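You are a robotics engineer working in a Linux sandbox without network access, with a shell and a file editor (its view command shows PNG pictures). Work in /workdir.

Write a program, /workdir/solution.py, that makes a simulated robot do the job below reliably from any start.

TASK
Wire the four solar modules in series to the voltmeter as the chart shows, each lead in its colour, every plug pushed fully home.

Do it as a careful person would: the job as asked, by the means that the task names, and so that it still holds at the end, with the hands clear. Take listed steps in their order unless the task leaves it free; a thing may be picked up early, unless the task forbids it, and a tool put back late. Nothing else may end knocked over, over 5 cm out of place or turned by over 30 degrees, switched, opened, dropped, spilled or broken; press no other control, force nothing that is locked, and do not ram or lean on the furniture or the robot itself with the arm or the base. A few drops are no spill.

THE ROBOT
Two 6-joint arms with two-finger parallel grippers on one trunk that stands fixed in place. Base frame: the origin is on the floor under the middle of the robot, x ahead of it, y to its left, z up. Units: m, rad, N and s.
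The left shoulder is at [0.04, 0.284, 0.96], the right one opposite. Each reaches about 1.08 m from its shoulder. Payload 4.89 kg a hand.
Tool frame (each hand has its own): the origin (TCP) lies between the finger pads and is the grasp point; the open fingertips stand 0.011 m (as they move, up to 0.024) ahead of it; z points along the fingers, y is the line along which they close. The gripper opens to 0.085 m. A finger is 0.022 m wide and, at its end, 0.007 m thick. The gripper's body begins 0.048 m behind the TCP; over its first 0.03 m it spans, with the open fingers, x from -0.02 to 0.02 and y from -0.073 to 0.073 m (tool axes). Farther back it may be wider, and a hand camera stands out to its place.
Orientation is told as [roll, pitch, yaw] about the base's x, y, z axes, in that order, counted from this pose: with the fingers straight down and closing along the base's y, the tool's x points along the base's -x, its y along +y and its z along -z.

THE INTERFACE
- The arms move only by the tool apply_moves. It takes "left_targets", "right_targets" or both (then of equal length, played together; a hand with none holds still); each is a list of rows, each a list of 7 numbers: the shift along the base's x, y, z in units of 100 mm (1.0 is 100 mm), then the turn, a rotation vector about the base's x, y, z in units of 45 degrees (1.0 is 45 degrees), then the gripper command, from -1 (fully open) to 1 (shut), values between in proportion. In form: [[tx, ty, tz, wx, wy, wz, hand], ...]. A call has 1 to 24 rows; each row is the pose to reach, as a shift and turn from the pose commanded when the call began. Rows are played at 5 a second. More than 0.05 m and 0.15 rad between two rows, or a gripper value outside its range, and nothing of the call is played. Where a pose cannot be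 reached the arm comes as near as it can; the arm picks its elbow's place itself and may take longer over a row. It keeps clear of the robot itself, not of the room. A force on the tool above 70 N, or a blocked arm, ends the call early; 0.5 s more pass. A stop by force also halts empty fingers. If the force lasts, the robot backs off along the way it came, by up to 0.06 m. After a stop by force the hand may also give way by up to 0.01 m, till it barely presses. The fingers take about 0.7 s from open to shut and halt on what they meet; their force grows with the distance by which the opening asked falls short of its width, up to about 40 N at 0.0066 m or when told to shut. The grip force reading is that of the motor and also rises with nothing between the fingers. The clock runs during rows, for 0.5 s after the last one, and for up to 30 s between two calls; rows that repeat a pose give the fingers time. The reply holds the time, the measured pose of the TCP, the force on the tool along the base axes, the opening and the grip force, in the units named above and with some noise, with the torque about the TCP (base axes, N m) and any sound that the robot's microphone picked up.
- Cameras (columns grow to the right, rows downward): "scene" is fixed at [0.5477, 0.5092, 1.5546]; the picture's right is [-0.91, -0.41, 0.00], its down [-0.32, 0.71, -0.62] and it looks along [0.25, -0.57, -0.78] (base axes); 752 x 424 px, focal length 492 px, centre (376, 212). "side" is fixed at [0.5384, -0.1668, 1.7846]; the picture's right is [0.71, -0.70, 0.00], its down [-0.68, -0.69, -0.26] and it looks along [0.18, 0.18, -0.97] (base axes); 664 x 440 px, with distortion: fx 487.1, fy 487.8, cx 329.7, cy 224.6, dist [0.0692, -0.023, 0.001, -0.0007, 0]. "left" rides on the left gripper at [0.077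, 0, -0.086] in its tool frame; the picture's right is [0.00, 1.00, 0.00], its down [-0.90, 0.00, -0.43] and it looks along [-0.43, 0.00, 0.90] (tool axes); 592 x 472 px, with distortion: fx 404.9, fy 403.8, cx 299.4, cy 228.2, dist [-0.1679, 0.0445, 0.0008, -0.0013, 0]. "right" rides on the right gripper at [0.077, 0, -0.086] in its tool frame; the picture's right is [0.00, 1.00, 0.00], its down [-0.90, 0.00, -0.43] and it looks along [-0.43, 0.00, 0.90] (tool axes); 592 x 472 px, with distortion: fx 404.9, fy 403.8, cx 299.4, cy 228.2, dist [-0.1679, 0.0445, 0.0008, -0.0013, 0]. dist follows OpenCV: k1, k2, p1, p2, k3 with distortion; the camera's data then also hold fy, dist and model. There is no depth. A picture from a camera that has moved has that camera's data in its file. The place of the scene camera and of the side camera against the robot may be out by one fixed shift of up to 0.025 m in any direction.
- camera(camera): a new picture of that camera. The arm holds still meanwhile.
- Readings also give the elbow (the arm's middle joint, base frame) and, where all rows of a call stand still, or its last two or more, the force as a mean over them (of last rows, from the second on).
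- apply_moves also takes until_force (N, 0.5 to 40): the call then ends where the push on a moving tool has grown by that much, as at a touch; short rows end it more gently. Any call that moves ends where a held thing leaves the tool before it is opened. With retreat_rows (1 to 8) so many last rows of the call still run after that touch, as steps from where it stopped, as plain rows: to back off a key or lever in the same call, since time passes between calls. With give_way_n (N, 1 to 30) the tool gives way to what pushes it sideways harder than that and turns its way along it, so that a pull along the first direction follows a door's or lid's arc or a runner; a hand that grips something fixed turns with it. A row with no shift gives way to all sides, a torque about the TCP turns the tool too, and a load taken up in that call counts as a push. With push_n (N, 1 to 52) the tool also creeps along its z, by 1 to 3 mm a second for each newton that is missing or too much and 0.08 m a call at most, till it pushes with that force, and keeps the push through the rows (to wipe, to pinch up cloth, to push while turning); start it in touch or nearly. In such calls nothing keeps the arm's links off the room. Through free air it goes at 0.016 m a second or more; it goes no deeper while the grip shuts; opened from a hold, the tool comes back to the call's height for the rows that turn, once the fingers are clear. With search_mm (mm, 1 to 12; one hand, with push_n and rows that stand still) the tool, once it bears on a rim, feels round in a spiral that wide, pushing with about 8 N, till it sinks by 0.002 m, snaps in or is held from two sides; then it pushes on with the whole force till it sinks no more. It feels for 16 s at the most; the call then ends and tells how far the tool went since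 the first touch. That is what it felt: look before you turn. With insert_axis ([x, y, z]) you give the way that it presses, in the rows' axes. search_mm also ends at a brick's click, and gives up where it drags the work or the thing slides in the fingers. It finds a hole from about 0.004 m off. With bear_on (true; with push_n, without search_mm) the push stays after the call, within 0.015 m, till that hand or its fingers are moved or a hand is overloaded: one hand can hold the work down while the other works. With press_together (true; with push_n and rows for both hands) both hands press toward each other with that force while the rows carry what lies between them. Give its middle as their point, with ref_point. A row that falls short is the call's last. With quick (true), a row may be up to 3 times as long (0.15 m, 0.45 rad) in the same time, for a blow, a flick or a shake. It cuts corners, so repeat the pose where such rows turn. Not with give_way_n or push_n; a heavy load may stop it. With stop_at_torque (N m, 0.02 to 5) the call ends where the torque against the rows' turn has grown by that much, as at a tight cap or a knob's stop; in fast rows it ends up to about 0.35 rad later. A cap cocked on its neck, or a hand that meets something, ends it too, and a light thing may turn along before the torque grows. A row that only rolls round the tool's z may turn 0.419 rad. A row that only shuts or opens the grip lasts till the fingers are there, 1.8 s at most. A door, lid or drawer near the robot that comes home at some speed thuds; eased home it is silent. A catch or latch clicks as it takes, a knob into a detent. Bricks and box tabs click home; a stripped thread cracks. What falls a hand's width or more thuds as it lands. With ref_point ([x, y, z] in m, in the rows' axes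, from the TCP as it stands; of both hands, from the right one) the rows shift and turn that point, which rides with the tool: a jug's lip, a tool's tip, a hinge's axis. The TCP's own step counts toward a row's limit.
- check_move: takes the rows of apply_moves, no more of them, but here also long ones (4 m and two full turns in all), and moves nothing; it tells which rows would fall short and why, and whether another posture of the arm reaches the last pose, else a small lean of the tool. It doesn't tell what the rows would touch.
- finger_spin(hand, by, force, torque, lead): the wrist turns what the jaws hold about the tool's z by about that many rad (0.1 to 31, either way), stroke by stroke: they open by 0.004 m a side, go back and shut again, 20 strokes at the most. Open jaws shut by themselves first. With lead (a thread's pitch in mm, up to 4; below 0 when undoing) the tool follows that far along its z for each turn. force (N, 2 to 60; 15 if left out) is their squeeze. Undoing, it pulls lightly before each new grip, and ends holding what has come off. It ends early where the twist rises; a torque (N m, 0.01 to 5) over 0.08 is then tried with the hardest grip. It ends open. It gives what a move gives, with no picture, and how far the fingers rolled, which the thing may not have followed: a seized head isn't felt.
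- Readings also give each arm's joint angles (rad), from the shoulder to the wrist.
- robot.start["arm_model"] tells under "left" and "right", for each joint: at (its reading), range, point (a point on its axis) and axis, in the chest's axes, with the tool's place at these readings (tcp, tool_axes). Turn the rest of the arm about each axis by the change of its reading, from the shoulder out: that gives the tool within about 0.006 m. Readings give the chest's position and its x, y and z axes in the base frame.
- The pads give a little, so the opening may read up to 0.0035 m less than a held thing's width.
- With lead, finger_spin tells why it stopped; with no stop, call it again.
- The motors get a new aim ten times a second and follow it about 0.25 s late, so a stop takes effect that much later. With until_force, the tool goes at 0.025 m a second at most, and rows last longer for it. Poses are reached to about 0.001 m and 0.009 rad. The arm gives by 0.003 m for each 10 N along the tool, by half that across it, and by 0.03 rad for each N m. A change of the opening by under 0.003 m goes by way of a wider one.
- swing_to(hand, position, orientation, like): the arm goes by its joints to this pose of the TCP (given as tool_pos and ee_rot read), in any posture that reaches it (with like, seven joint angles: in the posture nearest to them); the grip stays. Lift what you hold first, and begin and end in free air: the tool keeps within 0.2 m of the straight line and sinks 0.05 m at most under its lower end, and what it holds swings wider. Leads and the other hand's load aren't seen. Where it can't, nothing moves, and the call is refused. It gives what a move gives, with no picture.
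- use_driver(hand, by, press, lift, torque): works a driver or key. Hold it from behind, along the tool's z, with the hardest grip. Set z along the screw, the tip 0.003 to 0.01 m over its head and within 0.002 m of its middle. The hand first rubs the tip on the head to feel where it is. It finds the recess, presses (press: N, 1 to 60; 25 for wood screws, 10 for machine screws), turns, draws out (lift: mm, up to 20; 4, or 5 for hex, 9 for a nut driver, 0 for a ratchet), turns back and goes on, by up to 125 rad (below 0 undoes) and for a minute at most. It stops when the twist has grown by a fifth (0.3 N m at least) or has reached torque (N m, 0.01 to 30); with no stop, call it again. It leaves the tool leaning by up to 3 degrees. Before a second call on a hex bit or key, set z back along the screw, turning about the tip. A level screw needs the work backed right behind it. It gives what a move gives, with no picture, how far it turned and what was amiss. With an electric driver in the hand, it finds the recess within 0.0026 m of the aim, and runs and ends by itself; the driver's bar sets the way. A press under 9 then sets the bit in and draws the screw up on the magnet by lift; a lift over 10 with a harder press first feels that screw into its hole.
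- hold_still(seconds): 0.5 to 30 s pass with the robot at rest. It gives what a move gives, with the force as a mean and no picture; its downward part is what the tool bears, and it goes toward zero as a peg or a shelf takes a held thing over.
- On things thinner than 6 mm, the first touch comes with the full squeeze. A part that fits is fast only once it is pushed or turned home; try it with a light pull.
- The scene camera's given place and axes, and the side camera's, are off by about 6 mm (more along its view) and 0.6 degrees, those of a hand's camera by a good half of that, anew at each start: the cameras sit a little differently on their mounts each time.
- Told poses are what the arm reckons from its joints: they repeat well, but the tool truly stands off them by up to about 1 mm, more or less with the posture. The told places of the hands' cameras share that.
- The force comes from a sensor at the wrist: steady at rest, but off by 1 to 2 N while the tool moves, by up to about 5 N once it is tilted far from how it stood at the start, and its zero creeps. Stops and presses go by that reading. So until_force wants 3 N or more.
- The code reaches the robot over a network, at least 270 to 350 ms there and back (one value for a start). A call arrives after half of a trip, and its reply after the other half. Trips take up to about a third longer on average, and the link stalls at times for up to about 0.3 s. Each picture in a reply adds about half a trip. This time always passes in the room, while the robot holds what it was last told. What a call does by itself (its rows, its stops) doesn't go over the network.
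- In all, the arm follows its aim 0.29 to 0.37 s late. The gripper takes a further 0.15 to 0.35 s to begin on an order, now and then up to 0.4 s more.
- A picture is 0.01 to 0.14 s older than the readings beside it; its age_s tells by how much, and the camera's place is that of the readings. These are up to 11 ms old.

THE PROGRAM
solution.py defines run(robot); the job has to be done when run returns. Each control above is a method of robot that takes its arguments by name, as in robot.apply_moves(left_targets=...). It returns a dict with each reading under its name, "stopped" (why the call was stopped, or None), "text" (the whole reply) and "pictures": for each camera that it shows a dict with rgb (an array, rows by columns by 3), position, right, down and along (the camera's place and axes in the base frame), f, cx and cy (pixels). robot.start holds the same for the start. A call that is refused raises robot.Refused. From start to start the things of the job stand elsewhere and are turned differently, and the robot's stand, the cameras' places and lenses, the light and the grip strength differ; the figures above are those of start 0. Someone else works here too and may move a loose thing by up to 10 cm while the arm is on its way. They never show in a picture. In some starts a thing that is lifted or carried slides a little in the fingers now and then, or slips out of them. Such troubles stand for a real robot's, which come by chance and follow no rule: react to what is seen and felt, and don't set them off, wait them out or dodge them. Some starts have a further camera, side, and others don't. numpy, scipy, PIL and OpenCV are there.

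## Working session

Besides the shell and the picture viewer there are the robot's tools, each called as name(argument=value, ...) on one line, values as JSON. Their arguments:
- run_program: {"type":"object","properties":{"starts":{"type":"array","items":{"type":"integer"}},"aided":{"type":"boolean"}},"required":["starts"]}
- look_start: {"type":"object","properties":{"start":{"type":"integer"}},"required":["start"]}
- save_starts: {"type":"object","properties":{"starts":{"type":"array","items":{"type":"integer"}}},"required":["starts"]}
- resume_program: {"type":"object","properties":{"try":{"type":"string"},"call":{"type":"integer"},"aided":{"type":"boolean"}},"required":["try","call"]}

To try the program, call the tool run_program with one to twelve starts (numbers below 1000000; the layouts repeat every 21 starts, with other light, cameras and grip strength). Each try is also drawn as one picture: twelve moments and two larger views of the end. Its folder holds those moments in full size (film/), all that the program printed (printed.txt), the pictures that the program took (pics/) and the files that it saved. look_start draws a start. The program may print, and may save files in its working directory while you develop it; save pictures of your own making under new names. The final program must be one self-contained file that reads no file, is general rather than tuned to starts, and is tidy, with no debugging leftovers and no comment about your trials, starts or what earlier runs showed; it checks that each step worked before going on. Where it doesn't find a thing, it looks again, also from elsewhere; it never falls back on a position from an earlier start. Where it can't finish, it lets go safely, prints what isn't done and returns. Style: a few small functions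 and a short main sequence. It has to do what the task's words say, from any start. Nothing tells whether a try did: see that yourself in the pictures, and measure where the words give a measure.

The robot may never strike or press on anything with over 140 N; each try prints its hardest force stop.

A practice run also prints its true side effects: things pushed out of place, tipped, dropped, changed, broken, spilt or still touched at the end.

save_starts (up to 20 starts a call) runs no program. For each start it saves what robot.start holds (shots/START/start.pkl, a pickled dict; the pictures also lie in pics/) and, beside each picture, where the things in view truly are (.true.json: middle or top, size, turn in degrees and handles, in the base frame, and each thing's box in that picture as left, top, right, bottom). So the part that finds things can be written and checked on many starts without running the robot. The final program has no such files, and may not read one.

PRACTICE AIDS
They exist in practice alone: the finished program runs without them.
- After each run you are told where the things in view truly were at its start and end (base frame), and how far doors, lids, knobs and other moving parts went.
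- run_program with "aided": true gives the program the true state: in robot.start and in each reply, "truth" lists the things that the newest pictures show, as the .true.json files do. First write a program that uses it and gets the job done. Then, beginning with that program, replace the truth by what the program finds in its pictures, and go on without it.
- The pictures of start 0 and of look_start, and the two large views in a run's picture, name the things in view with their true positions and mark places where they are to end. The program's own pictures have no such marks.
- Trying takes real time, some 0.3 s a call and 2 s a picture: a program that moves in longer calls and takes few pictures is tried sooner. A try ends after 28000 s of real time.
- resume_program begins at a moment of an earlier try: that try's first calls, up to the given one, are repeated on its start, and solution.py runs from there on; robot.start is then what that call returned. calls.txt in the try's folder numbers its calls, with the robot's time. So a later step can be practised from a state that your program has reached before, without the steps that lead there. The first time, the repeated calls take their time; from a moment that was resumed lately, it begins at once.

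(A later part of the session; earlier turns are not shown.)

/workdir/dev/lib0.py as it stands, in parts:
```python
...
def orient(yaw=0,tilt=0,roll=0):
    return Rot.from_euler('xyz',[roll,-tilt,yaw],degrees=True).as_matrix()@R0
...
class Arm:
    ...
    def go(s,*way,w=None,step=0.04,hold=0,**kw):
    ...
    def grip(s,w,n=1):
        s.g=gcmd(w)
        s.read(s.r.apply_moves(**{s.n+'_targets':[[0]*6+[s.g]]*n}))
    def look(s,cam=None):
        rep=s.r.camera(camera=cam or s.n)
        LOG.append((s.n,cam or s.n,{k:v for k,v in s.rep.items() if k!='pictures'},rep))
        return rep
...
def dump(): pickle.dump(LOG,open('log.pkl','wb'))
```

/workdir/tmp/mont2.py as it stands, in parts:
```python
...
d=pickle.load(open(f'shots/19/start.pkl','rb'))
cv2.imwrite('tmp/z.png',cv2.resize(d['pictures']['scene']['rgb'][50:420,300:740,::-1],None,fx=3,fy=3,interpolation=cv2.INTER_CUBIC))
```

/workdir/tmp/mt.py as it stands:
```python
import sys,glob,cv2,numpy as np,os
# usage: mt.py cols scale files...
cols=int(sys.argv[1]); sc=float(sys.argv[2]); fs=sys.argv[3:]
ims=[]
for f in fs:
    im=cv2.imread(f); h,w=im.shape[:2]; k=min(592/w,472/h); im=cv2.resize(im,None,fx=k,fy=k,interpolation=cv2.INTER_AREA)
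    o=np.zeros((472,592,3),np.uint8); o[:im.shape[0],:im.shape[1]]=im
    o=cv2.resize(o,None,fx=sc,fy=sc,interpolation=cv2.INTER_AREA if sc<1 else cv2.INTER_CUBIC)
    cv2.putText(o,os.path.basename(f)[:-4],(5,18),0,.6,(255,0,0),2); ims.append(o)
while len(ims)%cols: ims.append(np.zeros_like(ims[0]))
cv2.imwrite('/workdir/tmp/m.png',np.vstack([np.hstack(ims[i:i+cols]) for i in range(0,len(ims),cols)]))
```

View /workdir/tmp/m.png

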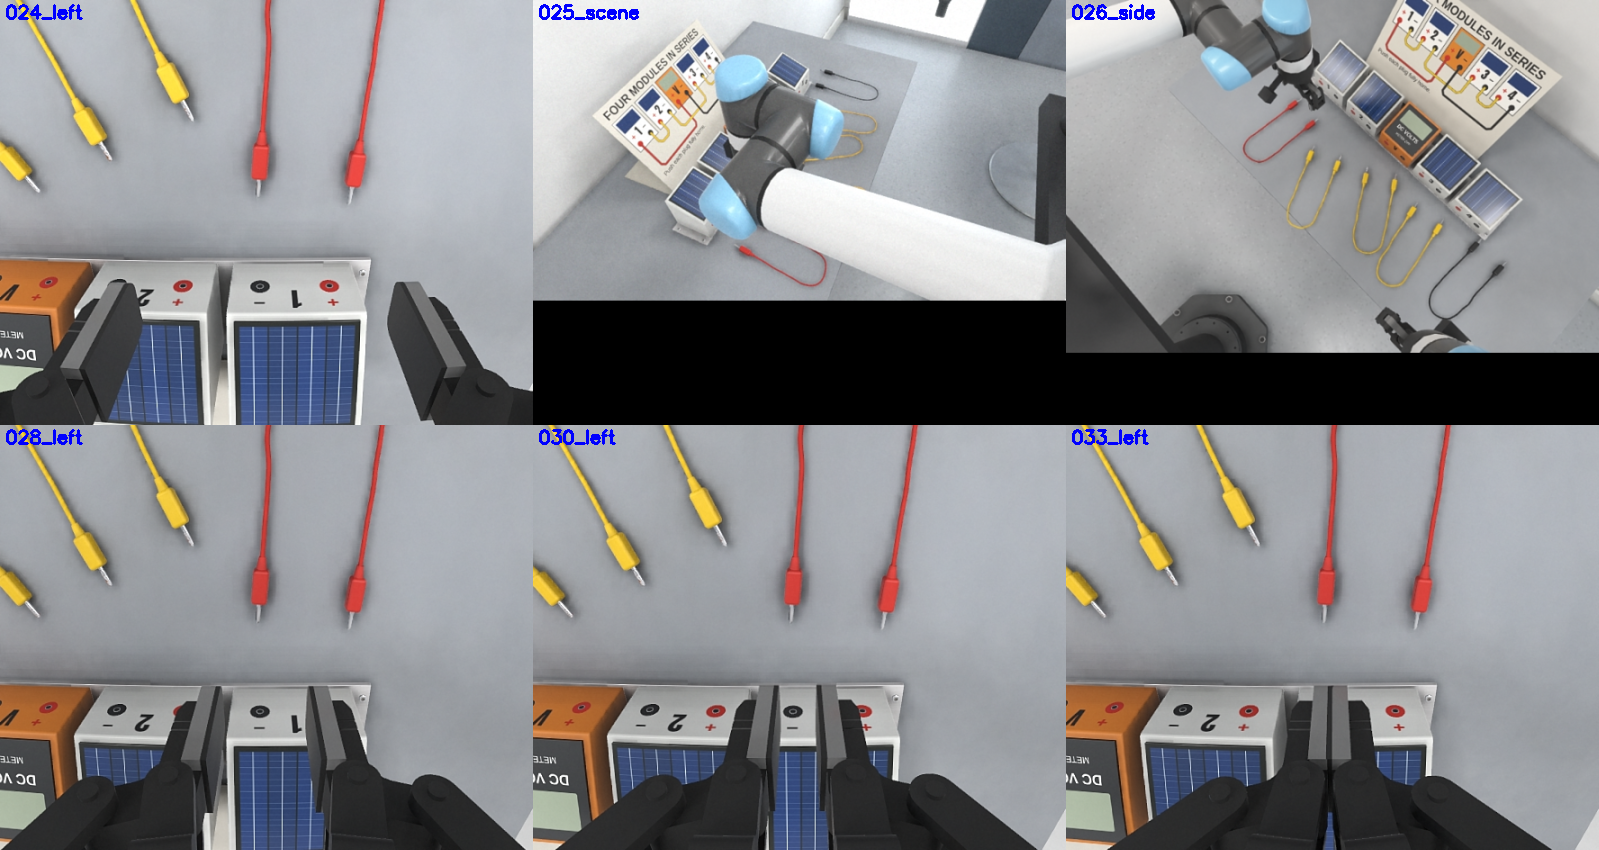

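```bash
cd /workdir; cat > dev/geo.py <<'E'
import numpy as np, cv2, pickle
from scipy.spatial.transform import Rotation as Rot
from scipy.optimize import least_squares
R0=np.diag([-1.,1,-1])
class View:
    def __init__(s,pic,fix=np.zeros(6)):
        s.pic=pic; s.rgb=pic['rgb']
        s.K=np.array([[pic['f'],0,pic['cx']],[0,pic.get('fy',pic['f']),pic['cy']],[0,0,1.]]); s.d=np.array(pic.get('dist',np.zeros(5)),float)
        s.R0=Rot.from_matrix(np.array([pic['right'],pic['down'],pic['along']]).T).as_matrix(); s.p0=np.array(pic['position'])
        s.set(fix)
    def set(s,fix):
        s.p=s.p0+s.R0@fix[:3]; s.R=s.R0@Rot.from_rotvec(fix[3:6]).as_matrix(); return s
    def proj(s,P):
        P=np.asarray(P,float); c=(P-s.p)@s.R; x=c[...,0]/c[...,2]; y=c[...,1]/c[...,2]; r=x*x+y*y
        k1,k2,p1,p2,k3=s.d; g=1+r*(k1+r*(k2+r*k3))
        return np.stack([s.K[0,0]*(x*g+2*p1*x*y+p2*(r+2*x*x))+s.K[0,2], s.K[1,1]*(y*g+p1*(r+2*y*y)+2*p2*x*y)+s.K[1,2]],-1)
    def ray(s,uv):
        n=cv2.undistortPointsIter(np.array(uv,float).reshape(-1,1,2),s.K,s.d,None,None,(3,50,1e-9))[:,0]
        return (np.c_[n,np.ones(len(n))]@s.R.T).squeeze()
    def sample(s,P):
        uv=s.proj(P).astype(np.float32)
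        return cv2.remap(s.rgb.astype(np.float32),uv[...,0],uv[...,1],cv2.INTER_LINEAR)
def tri(vs,uvs):
    A=np.zeros((3,3));b=np.zeros(3)
    for v,uv in zip(vs,uvs):
        d=v.ray(uv); d/=np.linalg.norm(d); M=np.eye(3)-np.outer(d,d); A+=M; b+=M@v.p
    return np.linalg.solve(A,b)
E
cat > tmp/a.py <<'E'
import sys; sys.path.insert(0,'dev')
from geo import *
log=pickle.load(open('runs/003_start0/log.pkl','rb'))
vs=[(c,View(r['pictures'][c]),st) for n,c,st,r in log if c==n]
for c,v,st in vs:
    R=Rot.from_euler('xyz',st[c+'_ee_rot']).as_matrix()@R0
    print(c,((v.p-st[c+'_tool_pos'])@R*1000).round(1),np.degrees(Rot.from_matrix(R.T@v.R).as_rotvec()).round(2),v.pic['age_s'])
print(tri([vs[6][1],vs[4][1],vs[1][1]],[(226,335),(354,252),(246,307)]))
print(tri([vs[6][1],vs[4][1],vs[1][1]],[(60,331),(220,252),(119,305)]))
print(tri([vs[4][1],vs[1][1]],[(497,251),(392,306)]))
E
python3 tmp/a.py
```

```text
left [ 75.3   0.  -86. ] [-20.13 -20.02  88.44] 0.036
left [ 75.7   0.2 -85.6] [-20.05 -20.02  88.42] 0.019
left [ 75.2   0.9 -86.7] [-19.91 -19.91  88.49] 0.045
left [ 75.4  -0.6 -86.6] [-20.07 -19.99  88.45] 0.031
left [ 75.3   0.1 -85.7] [-19.98 -19.93  88.42] 0.017
left [ 75.    0.1 -87.3] [-20.02 -19.83  88.37] 0.023
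left [ 75.5  -0.4 -86.1] [-20.18 -19.91  88.42] 0.016
left [ 75.   -0.1 -87.8] [-19.92 -19.86  88.4 ] 0.016
left [ 75.6   0.2 -88.1] [-20.04 -19.83  88.42] 0.015
left [ 75.3  -0.1 -87.4] [-19.99 -19.99  88.43] 0.015
left [ 75.1   0.1 -87. ] [-20.06 -19.88  88.46] 0.021
left [ 75.1   0.1 -87. ] [-20.05 -19.88  88.46] 0.03
left [ 75.1   0.1 -87. ] [-20.05 -19.88  88.46] 0.026
right [ 77.5   0.8 -85.3] [-20.11 -20.03  88.25] 0.04
right [ 77.5   0.9 -84.9] [-20.05 -20.03  88.41] 0.02
right [ 77.3   0.9 -85.7] [-19.96 -19.91  88.36] 0.026
right [ 76.5   1.2 -85.3] [-20.01 -19.98  88.28] 0.032
right [ 77.7   1.  -85.5] [-20.03 -20.03  88.37] 0.045
right [ 76.9   0.8 -85.4] [-19.97 -19.88  88.44] 0.025
right [ 76.6   0.9 -85.4] [-19.96 -19.87  88.43] 0.021
[0.90148584 0.12509225 0.78716424]
[0.90165194 0.06433354 0.78709988]
[0.89949241 0.19225676 0.78792171]
```

```bash
cd /workdir; cat > tmp/a.py <<'E'
import sys; sys.path.insert(0,'dev')
from geo import *
np.set_printoptions(precision=4,suppress=True,linewidth=150)
log=pickle.load(open('runs/003_start0/log.pkl','rb'))
vs=[(c,View(r['pictures'][c])) for n,c,st,r in log if c==n]
del vs[10:13]
ys=[0.253,0.192,0.125,0.064]
ys=[0.125+k*0.126-j*0.06 for k in (1,0,-1,-2,-3) for j in (0,1)]
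S=np.array([[0.9015+(0.125-y)*0.03,y,0.787] for y in ys])
def disc(v,P,rng=0.012):
    res=0.00025; n=int((rng+0.013)/res); g=np.arange(-n,n+1)*res
    Y,Z=np.meshgrid(-g,-g); pts=P+np.stack([-0.03*Y,Y,Z],-1)
    uv=v.proj(P)
    if not(15<uv[0]<577 and 15<uv[1]<457) or ((P-v.p)@v.R)[2]<0.6*np.linalg.norm(P-v.p): return None
    im=v.sample(pts); ch=np.log(im[...,1]+10)
    m=52; r=np.hypot(*np.mgrid[-m:m+1,-m:m+1])*res
    T=(r>0.0085).astype(np.float32)
    sc=cv2.matchTemplate(ch,T,cv2.TM_CCOEFF_NORMED); _,mx,_,loc=cv2.minMaxLoc(sc)
    if mx<0.75: return None
    C=pts[loc[1]+m,loc[0]+m]
    for it in range(2):
        a=np.linspace(0,2*np.pi,48,endpoint=False); rr=np.arange(0.006,0.011,0.0001)
        d=np.stack([-0.03*np.cos(a),np.cos(a),np.sin(a)],-1)
        pr=v.sample(C+d[:,None]*rr[None,:,None])[...,1]
        lo=pr[:,:8].mean(1,keepdims=True); hi=pr[:,-8:].mean(1,keepdims=True)
        e=rr[0]+((hi-pr)/(hi-lo)).sum(1)*0.0001-0.00005
        A=np.c_[np.ones(48),np.cos(a),np.sin(a),np.cos(2*a),np.sin(2*a)]
        x=np.linalg.lstsq(A,e,rcond=None)[0]
        C=C+np.array([-0.03*x[1],x[1],x[2]])
    if np.std(e-A@x)>0.0003: return None
    return v.proj(C),x[0],np.std(e-A@x),mx
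fix={'left':np.zeros(6),'right':np.zeros(6)}
for it in range(2):
    obs=[]
    for c,v in vs:
        v.set(fix[c])
        for k in range(10):
            r=disc(v,S[k],0.02 if it==0 else 0.005)
            if r: obs.append((c,v,k,r[0],r[1:]))
    print(len(obs),np.median([o[4] for o in obs],0),np.bincount([o[2] for o in obs]))
    def res(x):
        return np.concatenate([v.set(x[:6] if c=='left' else x[6:12]).proj(x[12:].reshape(10,3)[k])-uv for c,v,k,uv,_ in obs]+[x[:12]*10,(x[12:]-S.ravel())])
    o=least_squares(res,np.r_[np.zeros(12),S.ravel()],x_scale=0.001)
    fix={'left':o.x[:6],'right':o.x[6:12]}; S=o.x[12:].reshape(10,3)
    print(fix,np.std(o.fun[:2*len(obs)])); print(S); print(np.linalg.norm(np.diff(S,axis=0),axis=1))
for i,(c,v) in enumerate(vs): print(i,[(k,(v.proj(S[k])-uv).round(1).tolist()) for c2,v2,k,uv,_ in obs if v2 is v])
pickle.dump((fix,S),open('tmp/cal0.pkl','wb'))
E
python3 tmp/a.py
```

```text
50 [0.0088 0.     0.9178] [3 5 8 6 7 2 4 7 6 2]
{'left': array([ 0.0022, -0.0057,  0.0018, -0.0022,  0.0014,  0.004 ]), 'right': array([0.0035, 0.0003, 0.0092, 0.0043, 0.0031, 0.0013])} 0.18266027522169975
[[ 0.8981  0.2542  0.7826]
 [ 0.8982  0.1943  0.7826]
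 [ 0.8983  0.1274  0.7825]
 [ 0.8984  0.0674  0.7825]
 [ 0.8977  0.0006  0.7827]
 [ 0.8977 -0.0591  0.7826]
 [ 0.8966 -0.1264  0.7832]
 [ 0.8966 -0.1861  0.7829]
 [ 0.8964 -0.2525  0.7829]
 [ 0.8949 -0.3116  0.7838]]
[0.06   0.0669 0.06   0.0668 0.0597 0.0673 0.0596 0.0664 0.0592]
54 [0.0084 0.     0.9423] [3 5 8 6 7 2 5 7 7 4]
{'left': array([ 0.0023, -0.0056,  0.0017, -0.0021,  0.0006,  0.0051]), 'right': array([ 0.0039, -0.0003,  0.0092,  0.0025,  0.0026,  0.0018])} 0.2267712141376192
[[ 0.8981  0.254   0.7829]
 [ 0.8982  0.1941  0.7828]
 [ 0.8983  0.1273  0.7826]
 [ 0.8984  0.0673  0.7825]
 [ 0.8974  0.0005  0.7829]
 [ 0.8972 -0.0591  0.7828]
 [ 0.8971 -0.1259  0.7826]
 [ 0.8966 -0.1857  0.7826]
 [ 0.8965 -0.2523  0.7824]
 [ 0.8962 -0.3118  0.7824]]
[0.0598 0.0669 0.06   0.0668 0.0596 0.0669 0.0598 0.0665 0.0595]
0 [(0, [0.1, -0.0]), (1, [0.1, 0.1]), (2, [0.2, 0.2]), (3, [0.2, 0.3]), (4, [-0.1, 0.0]), (5, [-0.0, -0.0])]
1 [(0, [-0.1, 0.1]), (1, [-0.2, 0.3]), (2, [-0.1, 0.4])]
2 [(1, [-0.1, -0.2]), (2, [0.1, -0.2]), (3, [0.1, -0.1]), (6, [-0.6, -0.2])]
3 [(2, [0.0, -0.2]), (3, [-0.1, -0.1]), (4, [0.7, -0.0])]
4 [(1, [0.2, -0.1]), (2, [0.1, -0.1]), (3, [0.1, -0.0]), (4, [-0.4, 0.4])]
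5 [(2, [-0.1, -0.4]), (3, [-0.0, -0.3])]
6 [(2, [-0.3, 0.1]), (3, [-0.2, 0.2])]
7 []
8 []
9 [(0, [0.1, -0.1]), (1, [0.1, 0.1]), (2, [0.3, 0.2]), (4, [-0.1, -0.3])]
10 [(4, [-0.5, -0.1]), (5, [0.0, 0.0]), (6, [-0.0, 0.0]), (7, [0.1, -0.2]), (8, [0.4, -0.1]), (9, [0.6, -0.2])]
11 [(7, [-0.0, 0.1]), (8, [0.0, 0.1]), (9, [-0.1, 0.2])]
12 [(6, [0.4, 0.3]), (7, [-0.2, 0.3]), (8, [-0.2, 0.4])]
13 [(4, [-0.4, 0.1]), (7, [-0.2, -0.1]), (8, [-0.3, -0.2]), (9, [-0.2, -0.2])]
14 [(6, [-0.3, -0.4]), (7, [-0.1, -0.2]), (8, [0.1, -0.1]), (9, [-0.1, 0.1])]
15 [(7, [0.5, 0.1]), (8, [-0.0, 0.0])]
16 [(4, [0.2, 0.2]), (6, [0.2, 0.2]), (7, [0.1, -0.1]), (8, [0.3, -0.2])]
```

```bash
cd /workdir; cat > tmp/a.py <<'E'
import sys; sys.path.insert(0,'dev')
from geo import *
log=pickle.load(open('runs/003_start0/log.pkl','rb'))
fix,S=pickle.load(open('tmp/cal0.pkl','rb'))
vs=[(c,View(r['pictures'][c],fix[c])) for n,c,st,r in log if c==n]
print([t for t in log[8][3]['truth']])
C=np.array([0.806,0.274,0.7465]); a=np.radians(-5); d=np.array([np.cos(a),np.sin(a),0]); e=np.array([-d[1],d[0],0])
out=[]
for i in (8,7,9):
    U,V=np.meshgrid(np.arange(-800,801)*5e-5,np.arange(-220,221)*5e-5)
    im=vs[i][1].sample(C+U[...,None]*d+V[...,None]*e).astype(np.uint8)[...,::-1].copy()
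    for m in range(-40,41):
        cv2.line(im,(800+m*20,215 if m%5 else 200),(800+m*20,225),(255,0,0),1)
        if m%10==0: cv2.putText(im,str(m),(790+m*20,250),0,.6,(255,0,0),2)
    for m in range(-10,11): cv2.line(im,(845 if m%5 else 835,220+m*20),(855,220+m*20),(255,0,0),1)
    print((vs[i][1].p-C)@np.array([d,e,[0,0,1]]).T)
    out.append(im)
cv2.imwrite('tmp/z.png',cv2.resize(np.vstack(out),None,fx=.75,fy=.75,interpolation=cv2.INTER_AREA))
E
python3 tmp/a.py
```

```text
[{'name': 'red lead', 'centre': [0.682, 0.244, 0.743], 'corners': [[0.773, 0.196, 0.746], [0.78, 0.276, 0.746], [0.617, 0.278, 0.742], [0.616, 0.219, 0.742]], 'top_z': 0.746}, {'name': 'red plug', 'centre': [0.806, 0.274, 0.746], 'size': [0.013, 0.013, 0.058], 'yaw': -95.0, 'tilt': 90, 'foot_top_z': [0.74, 0.753]}, {'name': 'red plug', 'centre': [0.8, 0.194, 0.746], 'size': [0.013, 0.013, 0.058], 'yaw': -95.0, 'tilt': 90, 'foot_top_z': [0.74, 0.753]}, {'name': 'yellow lead', 'centre': [0.64, 0.044, 0.743], 'corners': [[0.593, -0.01, 0.742], [0.742, 0.046, 0.746], [0.71, 0.119, 0.746], [0.565, 0.038, 0.742]], 'top_z': 0.746}, {'name': 'yellow plug', 'centre': [0.735, 0.13, 0.746], 'size': [0.013, 0.013, 0.058], 'yaw': -66.0, 'tilt': 90, 'foot_top_z': [0.74, 0.753]}, {'name': 'yellow plug', 'centre': [0.767, 0.056, 0.746], 'size': [0.013, 0.013, 0.058], 'yaw': -66.0, 'tilt': 90, 'foot_top_z': [0.74, 0.753]}, {'name': 'yellow lead', 'centre': [0.716, -0.122, 0.743], 'corners': [[0.678, -0.182, 0.742], [0.817, -0.105, 0.746], [0.774, -0.037, 0.746], [0.642, -0.139, 0.742]], 'top_z': 0.746}, {'name': 'yellow plug', 'centre': [0.797, -0.023, 0.746], 'size': [0.013, 0.013, 0.058], 'yaw': -58.0, 'tilt': 90, 'foot_top_z': [0.74, 0.753]}, {'name': 'yellow plug', 'centre': [0.84, -0.091, 0.746], 'size': [0.013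, 0.013, 0.058], 'yaw': -58.0, 'tilt': 90, 'foot_top_z': [0.74, 0.753]}, {'name': 'yellow lead', 'centre': [0.707, -0.237, 0.743], 'corners': [[0.649, -0.279, 0.742], [0.807, -0.259, 0.746], [0.792, -0.18, 0.746], [0.632, -0.225, 0.742]], 'top_z': 0.746}, {'name': 'yellow plug', 'centre': [0.819, -0.176, 0.746], 'size': [0.013, 0.013, 0.058], 'yaw': -80.0, 'tilt': 90, 'foot_top_z': [0.74, 0.753]}, {'name': 'yellow plug', 'centre': [0.833, -0.254, 0.746], 'size': [0.013, 0.013, 0.058], 'yaw': -80.0, 'tilt': 90, 'foot_top_z': [0.74, 0.753]}, {'name': 'black lead', 'centre': [0.744, -0.39, 0.743], 'corners': [[0.676, -0.416, 0.742], [0.837, -0.431, 0.746], [0.838, -0.351, 0.746], [0.674, -0.365, 0.742]], 'top_z': 0.746}, {'name': 'black plug', 'centre': [0.865, -0.351, 0.746], 'size': [0.013, 0.013, 0.058], 'yaw': -91.0, 'tilt': 90, 'foot_top_z': [0.74, 0.753]}, {'name': 'black plug', 'centre': [0.864, -0.431, 0.746], 'size': [0.013, 0.013, 0.058], 'yaw': -91.0, 'tilt': 90, 'foot_top_z': [0.74, 0.753]}, {'name': 'wiring chart', 'centre': [1.134, 0.009, 0.873], 'size': [0.42, 0.193, 0.265], 'yaw': -88.0, 'tilt': 0, 'foot_top_z': [0.74, 1.005]}]
[-0.00141848 -0.00281683  0.1501729 ]
[-0.07634335 -0.00789162  0.12619603]
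[-0.09870071 -0.08050578  0.2866033 ]
```

View /workdir/tmp/z.png

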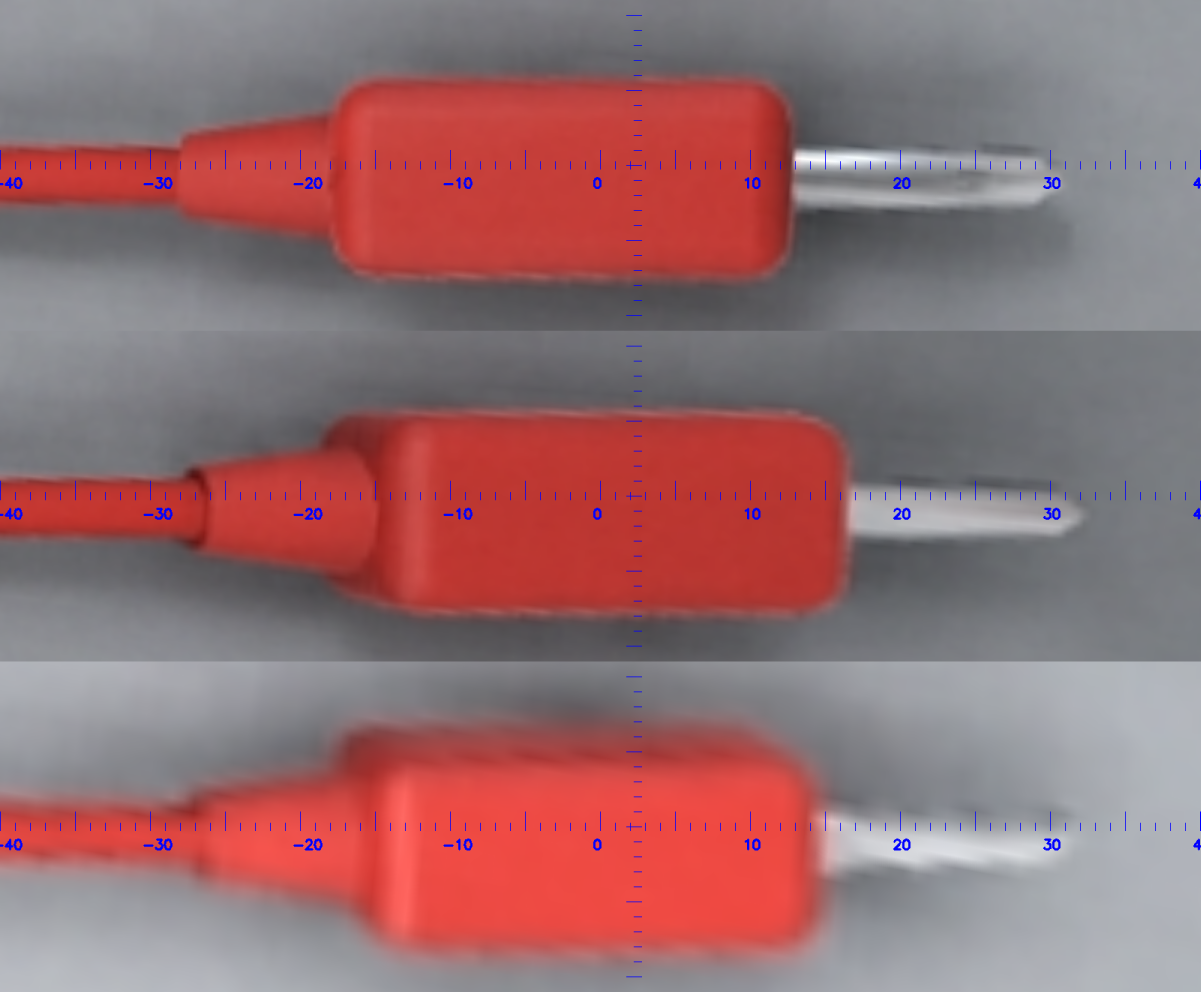

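```bash
cd /workdir; cat > dev/e2.py <<'E'
S=np.array([[0.8981,0.254,0.7829],[0.8982,0.1941,0.7828],[0.8983,0.1273,0.7826],[0.8984,0.0673,0.7825],[0.8974,0.0005,0.7829],[0.8972,-0.0591,0.7828],[0.8971,-0.1259,0.7826],[0.8966,-0.1857,0.7826],[0.8965,-0.2523,0.7824],[0.8962,-0.3118,0.7824]])
TILT=20
def plugs(rep,col): return [(np.array(t['centre']),t['yaw'],t['tilt']) for t in rep['truth'] if t['name']==col+' plug']
def short(rep): return [l for l in rep['text'].split('\n') if not l.startswith(('right_','chest','left_joint','left_elbow','left joints'))]
def do(A,c,yaw,k,mode):
    yaw=(yaw+90+90)%180-90
    d=np.array([np.cos(np.radians(yaw)),np.sin(np.radians(yaw)),0]); R=orient(yaw,TILT)
    body=c-0.004*d; body[2]=0.7465
    tip=body-0.001*d; tip[2]=0.74+0.0015+0.011*np.sin(np.radians(TILT))
    tcp=tip-0.0237*R[:,2]; up=np.array([0,0,1.])
    A.go((tcp+0.06*up,R),w=0.03,hold=1); A.look()
    A.go((tcp,R),step=0.02,hold=2); print(A.p-tcp,A.f); A.look()
    A.grip(0); print('grip',A.w,A.f,A.rep[A.n+'_grip_force']); A.look()
    off=R.T@(body+0.033*d-A.p)
    A.go((tcp+0.04*up,R),step=0.02,hold=2); rep=A.look(); print('lift',A.w,A.f,[t for t in rep['truth'] if np.linalg.norm(np.array(t['centre'])-c)<0.1])
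    R2=orient(0,TILT); X=np.array([1.,0,0]); goal=S[k]-R2@off
    A.go((goal-0.02*X,R2),(goal-0.006*X,R2),step=0.02,hold=2); A.look(); A.look('side'); print(A.p-goal,A.f)
    if mode==0:
        for i in range(14):
            A.go((goal+(-0.002+0.002*i)*X,R2),hold=2); print(i,((A.p-goal)*1000).round(1),A.f,A.w,A.rep[A.n+'_wrist_torque'],short(A.rep)[7:])
            if abs(A.f[0])>25: break
    else:
        A.go((goal-0.002*X,R2))
        rep=A.go((A.p,A.R),push_n=25,search_mm=4,insert_axis=[1,0,0]); print(short(rep),((A.p-goal)*1000).round(1))
    rep=A.look(); print([t for t in rep['truth'] if np.linalg.norm(np.array(t['centre'])-S[k])<0.03])
    A.grip(0.03); rep=A.look(); print(A.f,[t for t in rep['truth'] if np.linalg.norm(np.array(t['centre'])-S[k])<0.03])
    A.go((A.p-0.05*R2[:,2],R2),([0.78,S[k][1],0.95],orient(0,0))); A.look(); return A.look('side')
def run(robot):
    L,R=Arm(robot,'left'),Arm(robot,'right')
    ps=plugs(robot.start,'red')
    rep=do(L,*ps[0][:2],0,0)
    ps=plugs(rep,'red'); print(ps)
    rep=do(L,*ps[1][:2],4,1)
    dump()
E
cat dev/lib0.py dev/e2.py > solution.py
```

```text
(no output)
```

run_program(starts=[0], aided=true)

```text
start 0: the program ran to its end; ended at 70 s after 49 calls; force stops 0; side effects: none; picture: runs/004_start0/film.png
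truly, at the start (base frame, m): red lead middle [0.682, 0.244, 0.743]; red plug middle [0.806, 0.274, 0.746], turned -95.0 degrees; red plug middle [0.8, 0.194, 0.746], turned -95.0 degrees; yellow lead middle [0.64, 0.044, 0.743]; yellow plug middle [0.735, 0.13, 0.746], turned -66.0 degrees; yellow plug middle [0.767, 0.056, 0.746], turned -66.0 degrees; yellow lead middle [0.716, -0.122, 0.743]; yellow plug middle [0.797, -0.023, 0.746], turned -58.0 degrees; yellow plug middle [0.84, -0.091, 0.746], turned -58.0 degrees; yellow lead middle [0.707, -0.237, 0.743]; yellow plug middle [0.819, -0.176, 0.746], turned -80.0 degrees; yellow plug middle [0.833, -0.254, 0.746], turned -80.0 degrees; black lead middle [0.744, -0.39, 0.743]; black plug middle [0.865, -0.351, 0.746], turned -91.0 degrees; black plug middle [0.864, -0.431, 0.746], turned -91.0 degrees
truly, at the end (base frame, m): red lead middle [0.783, 0.127, 0.767]; red plug middle [0.886, 0.254, 0.782], turned -90.0 degrees; red plug middle [0.886, 0.0, 0.782], turned -90.0 degrees; yellow lead middle [0.644, 0.044, 0.743]; yellow plug middle [0.748, 0.119, 0.746], turned -71.0 degrees; yellow plug middle [0.767, 0.056, 0.746], turned -66.0 degrees; yellow lead middle [0.716, -0.122, 0.743]; yellow plug middle [0.797, -0.023, 0.746], turned -58.0 degrees; yellow plug middle [0.84, -0.091, 0.746], turned -58.0 degrees; yellow lead middle [0.707, -0.237, 0.743]; yellow plug middle [0.819, -0.176, 0.746], turned -80.0 degrees; yellow plug middle [0.833, -0.254, 0.746], turned -80.0 degrees; black lead middle [0.744, -0.39, 0.743]; black plug middle [0.865, -0.351, 0.746], turned -91.0 degrees; black plug middle [0.864, -0.431, 0.746], turned -91.0 degrees; wiring chart middle [1.134, 0.009, 0.873], turned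 -88.0 degrees
8 -0.6 -7.5] 0.0128 [0.04, 0.25, -0.01] ['left_grip_force: 40.1']
6 [ 9.6  0.  -0.7] [-3.6  0.5 -8.9] 0.0128 [-0.02, 0.29, -0.01] ['left_grip_force: 39.8']
7 [10.5 -0.1 -0.9] [-6.9 -0.9 -9.7] 0.0128 [0.0, 0.39, -0.05] ['left_grip_force: 39.9']
8 [12.8  0.  -0.6] [-11.3  -0.1 -10. ] 0.0128 [-0.07, 0.46, -0.06] ['left_grip_force: 40.0']
9 [16.5  0.1 -1. ] [-11.1  -0.6 -11.4] 0.0128 [0.0, 0.35, -0.01] ['left_grip_force: 39.9', 'heard: snap']
10 [16.6  0.  -0.9] [-13.2  -0.1 -13.3] 0.0128 [0.03, 0.48, -0.06] ['left_grip_force: 39.6']
11 [16.7  0.1 -0.7] [-22.6   0.5 -12. ] 0.0128 [0.03, 0.61, 0.0] ['left_grip_force: 39.7']
12 [16.8  0.1 -0.5] [-39.7   1.6 -11.2] 0.0128 [0.03, 0.85, 0.02] ['left_grip_force: 40.1']
[{'name': 'red plug', 'centre': [0.886, 0.254, 0.782], 'size': [0.013, 0.013, 0.058], 'yaw': -90.0, 'tilt': 89, 'foot_top_z': [0.775, 0.789]}]
[-25.7   0.8  -6. ] [{'name': 'red plug', 'centre': [0.886, 0.254, 0.782], 'size': [0.013, 0.013, 0.058], 'yaw': -90.0, 'tilt': 90, 'foot_top_z': [0.775, 0.789]}]
[(array([0.886, 0.254, 0.782]), -90.0, 90), (array([0.808, 0.184, 0.746]), -106.0, 90)]
[ 0.00039818  0.00068753 -0.00013294] [-0.1 -0.2 -0.3]
grip 0.0132 [-0.4  0.3 -0.4] 40.2
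lift 0.0132 [-0.1 -0.4 -1.3] [{'name': 'red plug', 'centre': [0.807, 0.184, 0.786], 'size': [0.013, 0.013, 0.058], 'yaw': -106.0, 'tilt': 90, 'foot_top_z': [0.78, 0.793]}, {'name': 'yellow plug', 'centre': [0.735, 0.13, 0.746], 'size': [0.013, 0.013, 0.058], 'yaw': -66.0, 'tilt': 90, 'foot_top_z': [0.74, 0.753]}]
[-0.00558349 -0.00029821  0.0005    ] [-1.1  0.6 -0.8]
stopped stopped in row 1 (left hand): it sank and bears again, or is held from two sides; the commanded pose is now the measured one
['t: 64.0', 'left_tool_pos: [0.8746, -0.0001, 0.8047]', 'left_ee_rot: [-0.002, -0.283, 0.003]', 'left_ft_force: [-2.7, 0.8, 1.3]', 'left_mean force: [-7.05, -1.01, -0.76]', 'left_wrist_torque: [-0.01, -0.11, -0.02]', 'left_opening: 0.0128', 'left_grip_force: 39.5', 'the left tool went since the first touch: [0.0078, -0.0001, 0.0021]', 'heard: snap', 'stopped in row 1 (left hand): it sank and bears again, or is held from two sides; the commanded pose is now the measured one'] [19.  -1.4  0.8]
[{'name': 'red plug', 'centre': [0.886, 0.0, 0.783], 'size': [0.013, 0.013, 0.058], 'yaw': -90.0, 'tilt': 88, 'foot_top_z': [0.775, 0.79]}]
[-0.5  0.   0.1] [{'name': 'red plug', 'centre': [0.886, 0.0, 0.782], 'size': [0.013, 0.013, 0.058], 'yaw': -90.0, 'tilt': 90, 'foot_top_z': [0.775, 0.789]}]
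```

```bash
cd /workdir; head -c 2200 runs/004_start0/printed.txt; python3 tmp/mt.py 5 0.66 $(ls runs/004_start0/pics/*.png | grep -v 000_ )
```

```text
[ 0.00045601 -0.00024225  0.00016706] [-1.  -0.1  0. ]
grip 0.0132 [-0.7  0.1  0.1] 39.6
lift 0.0132 [ 0.1 -0.1 -1.1] [{'name': 'red plug', 'centre': [0.807, 0.273, 0.786], 'size': [0.013, 0.013, 0.058], 'yaw': -95.0, 'tilt': 90, 'foot_top_z': [0.78, 0.793]}, {'name': 'red plug', 'centre': [0.8, 0.194, 0.746], 'size': [0.013, 0.013, 0.058], 'yaw': -95.0, 'tilt': 90, 'foot_top_z': [0.74, 0.753]}]
[-0.00616079  0.00020197  0.0006    ] [-1.1 -0.6 -0.7]
0 [-2.5  0.2 -0.2] [-0.9 -0.2 -0.6] 0.0132 [0.02, -0.11, 0.0] ['left_grip_force: 40.3']
1 [ 0.  -0.3 -0.3] [-1.2 -0.1 -0.8] 0.0128 [0.05, -0.15, 0.0] ['left_grip_force: 39.8']
2 [ 1.7  0.2 -0.9] [-1.4 -0.9 -3.6] 0.0128 [0.02, 0.03, -0.05] ['left_grip_force: 39.8']
3 [ 3.8  0.  -0.4] [-3.1 -1.7 -5.2] 0.0128 [0.03, 0.14, -0.06] ['left_grip_force: 39.6']
4 [ 5.3  0.1 -1.1] [-5.  -1.6 -5. ] 0.0128 [0.07, 0.21, -0.03] ['left_grip_force: 39.5']
5 [ 8.8 -0.1 -0.9] [-3.8 -0.6 -7.5] 0.0128 [0.04, 0.25, -0.01] ['left_grip_force: 40.1']
6 [ 9.6  0.  -0.7] [-3.6  0.5 -8.9] 0.0128 [-0.02, 0.29, -0.01] ['left_grip_force: 39.8']
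7 [10.5 -0.1 -0.9] [-6.9 -0.9 -9.7] 0.0128 [0.0, 0.39, -0.05] ['left_grip_force: 39.9']
8 [12.8  0.  -0.6] [-11.3  -0.1 -10. ] 0.0128 [-0.07, 0.46, -0.06] ['left_grip_force: 40.0']
9 [16.5  0.1 -1. ] [-11.1  -0.6 -11.4] 0.0128 [0.0, 0.35, -0.01] ['left_grip_force: 39.9', 'heard: snap']
10 [16.6  0.  -0.9] [-13.2  -0.1 -13.3] 0.0128 [0.03, 0.48, -0.06] ['left_grip_force: 39.6']
11 [16.7  0.1 -0.7] [-22.6   0.5 -12. ] 0.0128 [0.03, 0.61, 0.0] ['left_grip_force: 39.7']
12 [16.8  0.1 -0.5] [-39.7   1.6 -11.2] 0.0128 [0.03, 0.85, 0.02] ['left_grip_force: 40.1']
[{'name': 'red plug', 'centre': [0.886, 0.254, 0.782], 'size': [0.013, 0.013, 0.058], 'yaw': -90.0, 'tilt': 89, 'foot_top_z': [0.775, 0.789]}]
[-25.7   0.8  -6. ] [{'name': 'red plug', 'centre': [0.886, 0.254, 0.782], 'size': [0.013, 0.013, 0.058], 'yaw': -90.0, 'tilt': 90, 'foot_top_z': [0.775, 0.789]}]
[(array([0.886, 0.254, 0.782]), -90.0, 90), (array([0.808, 0.184, 0.746]), -106.0, 90)]
[ 0.00039818  0.00068753 -0.00013294] [-0.1 -0.2 -0.3]
grip 0.0132 [-0.4  0.3 -0.4] 40.2
lift 0.0132 [-0.1 -0.4 -1.3] [{'name': 'red plug', 'centre': [0.807, 0.184, 0.
```

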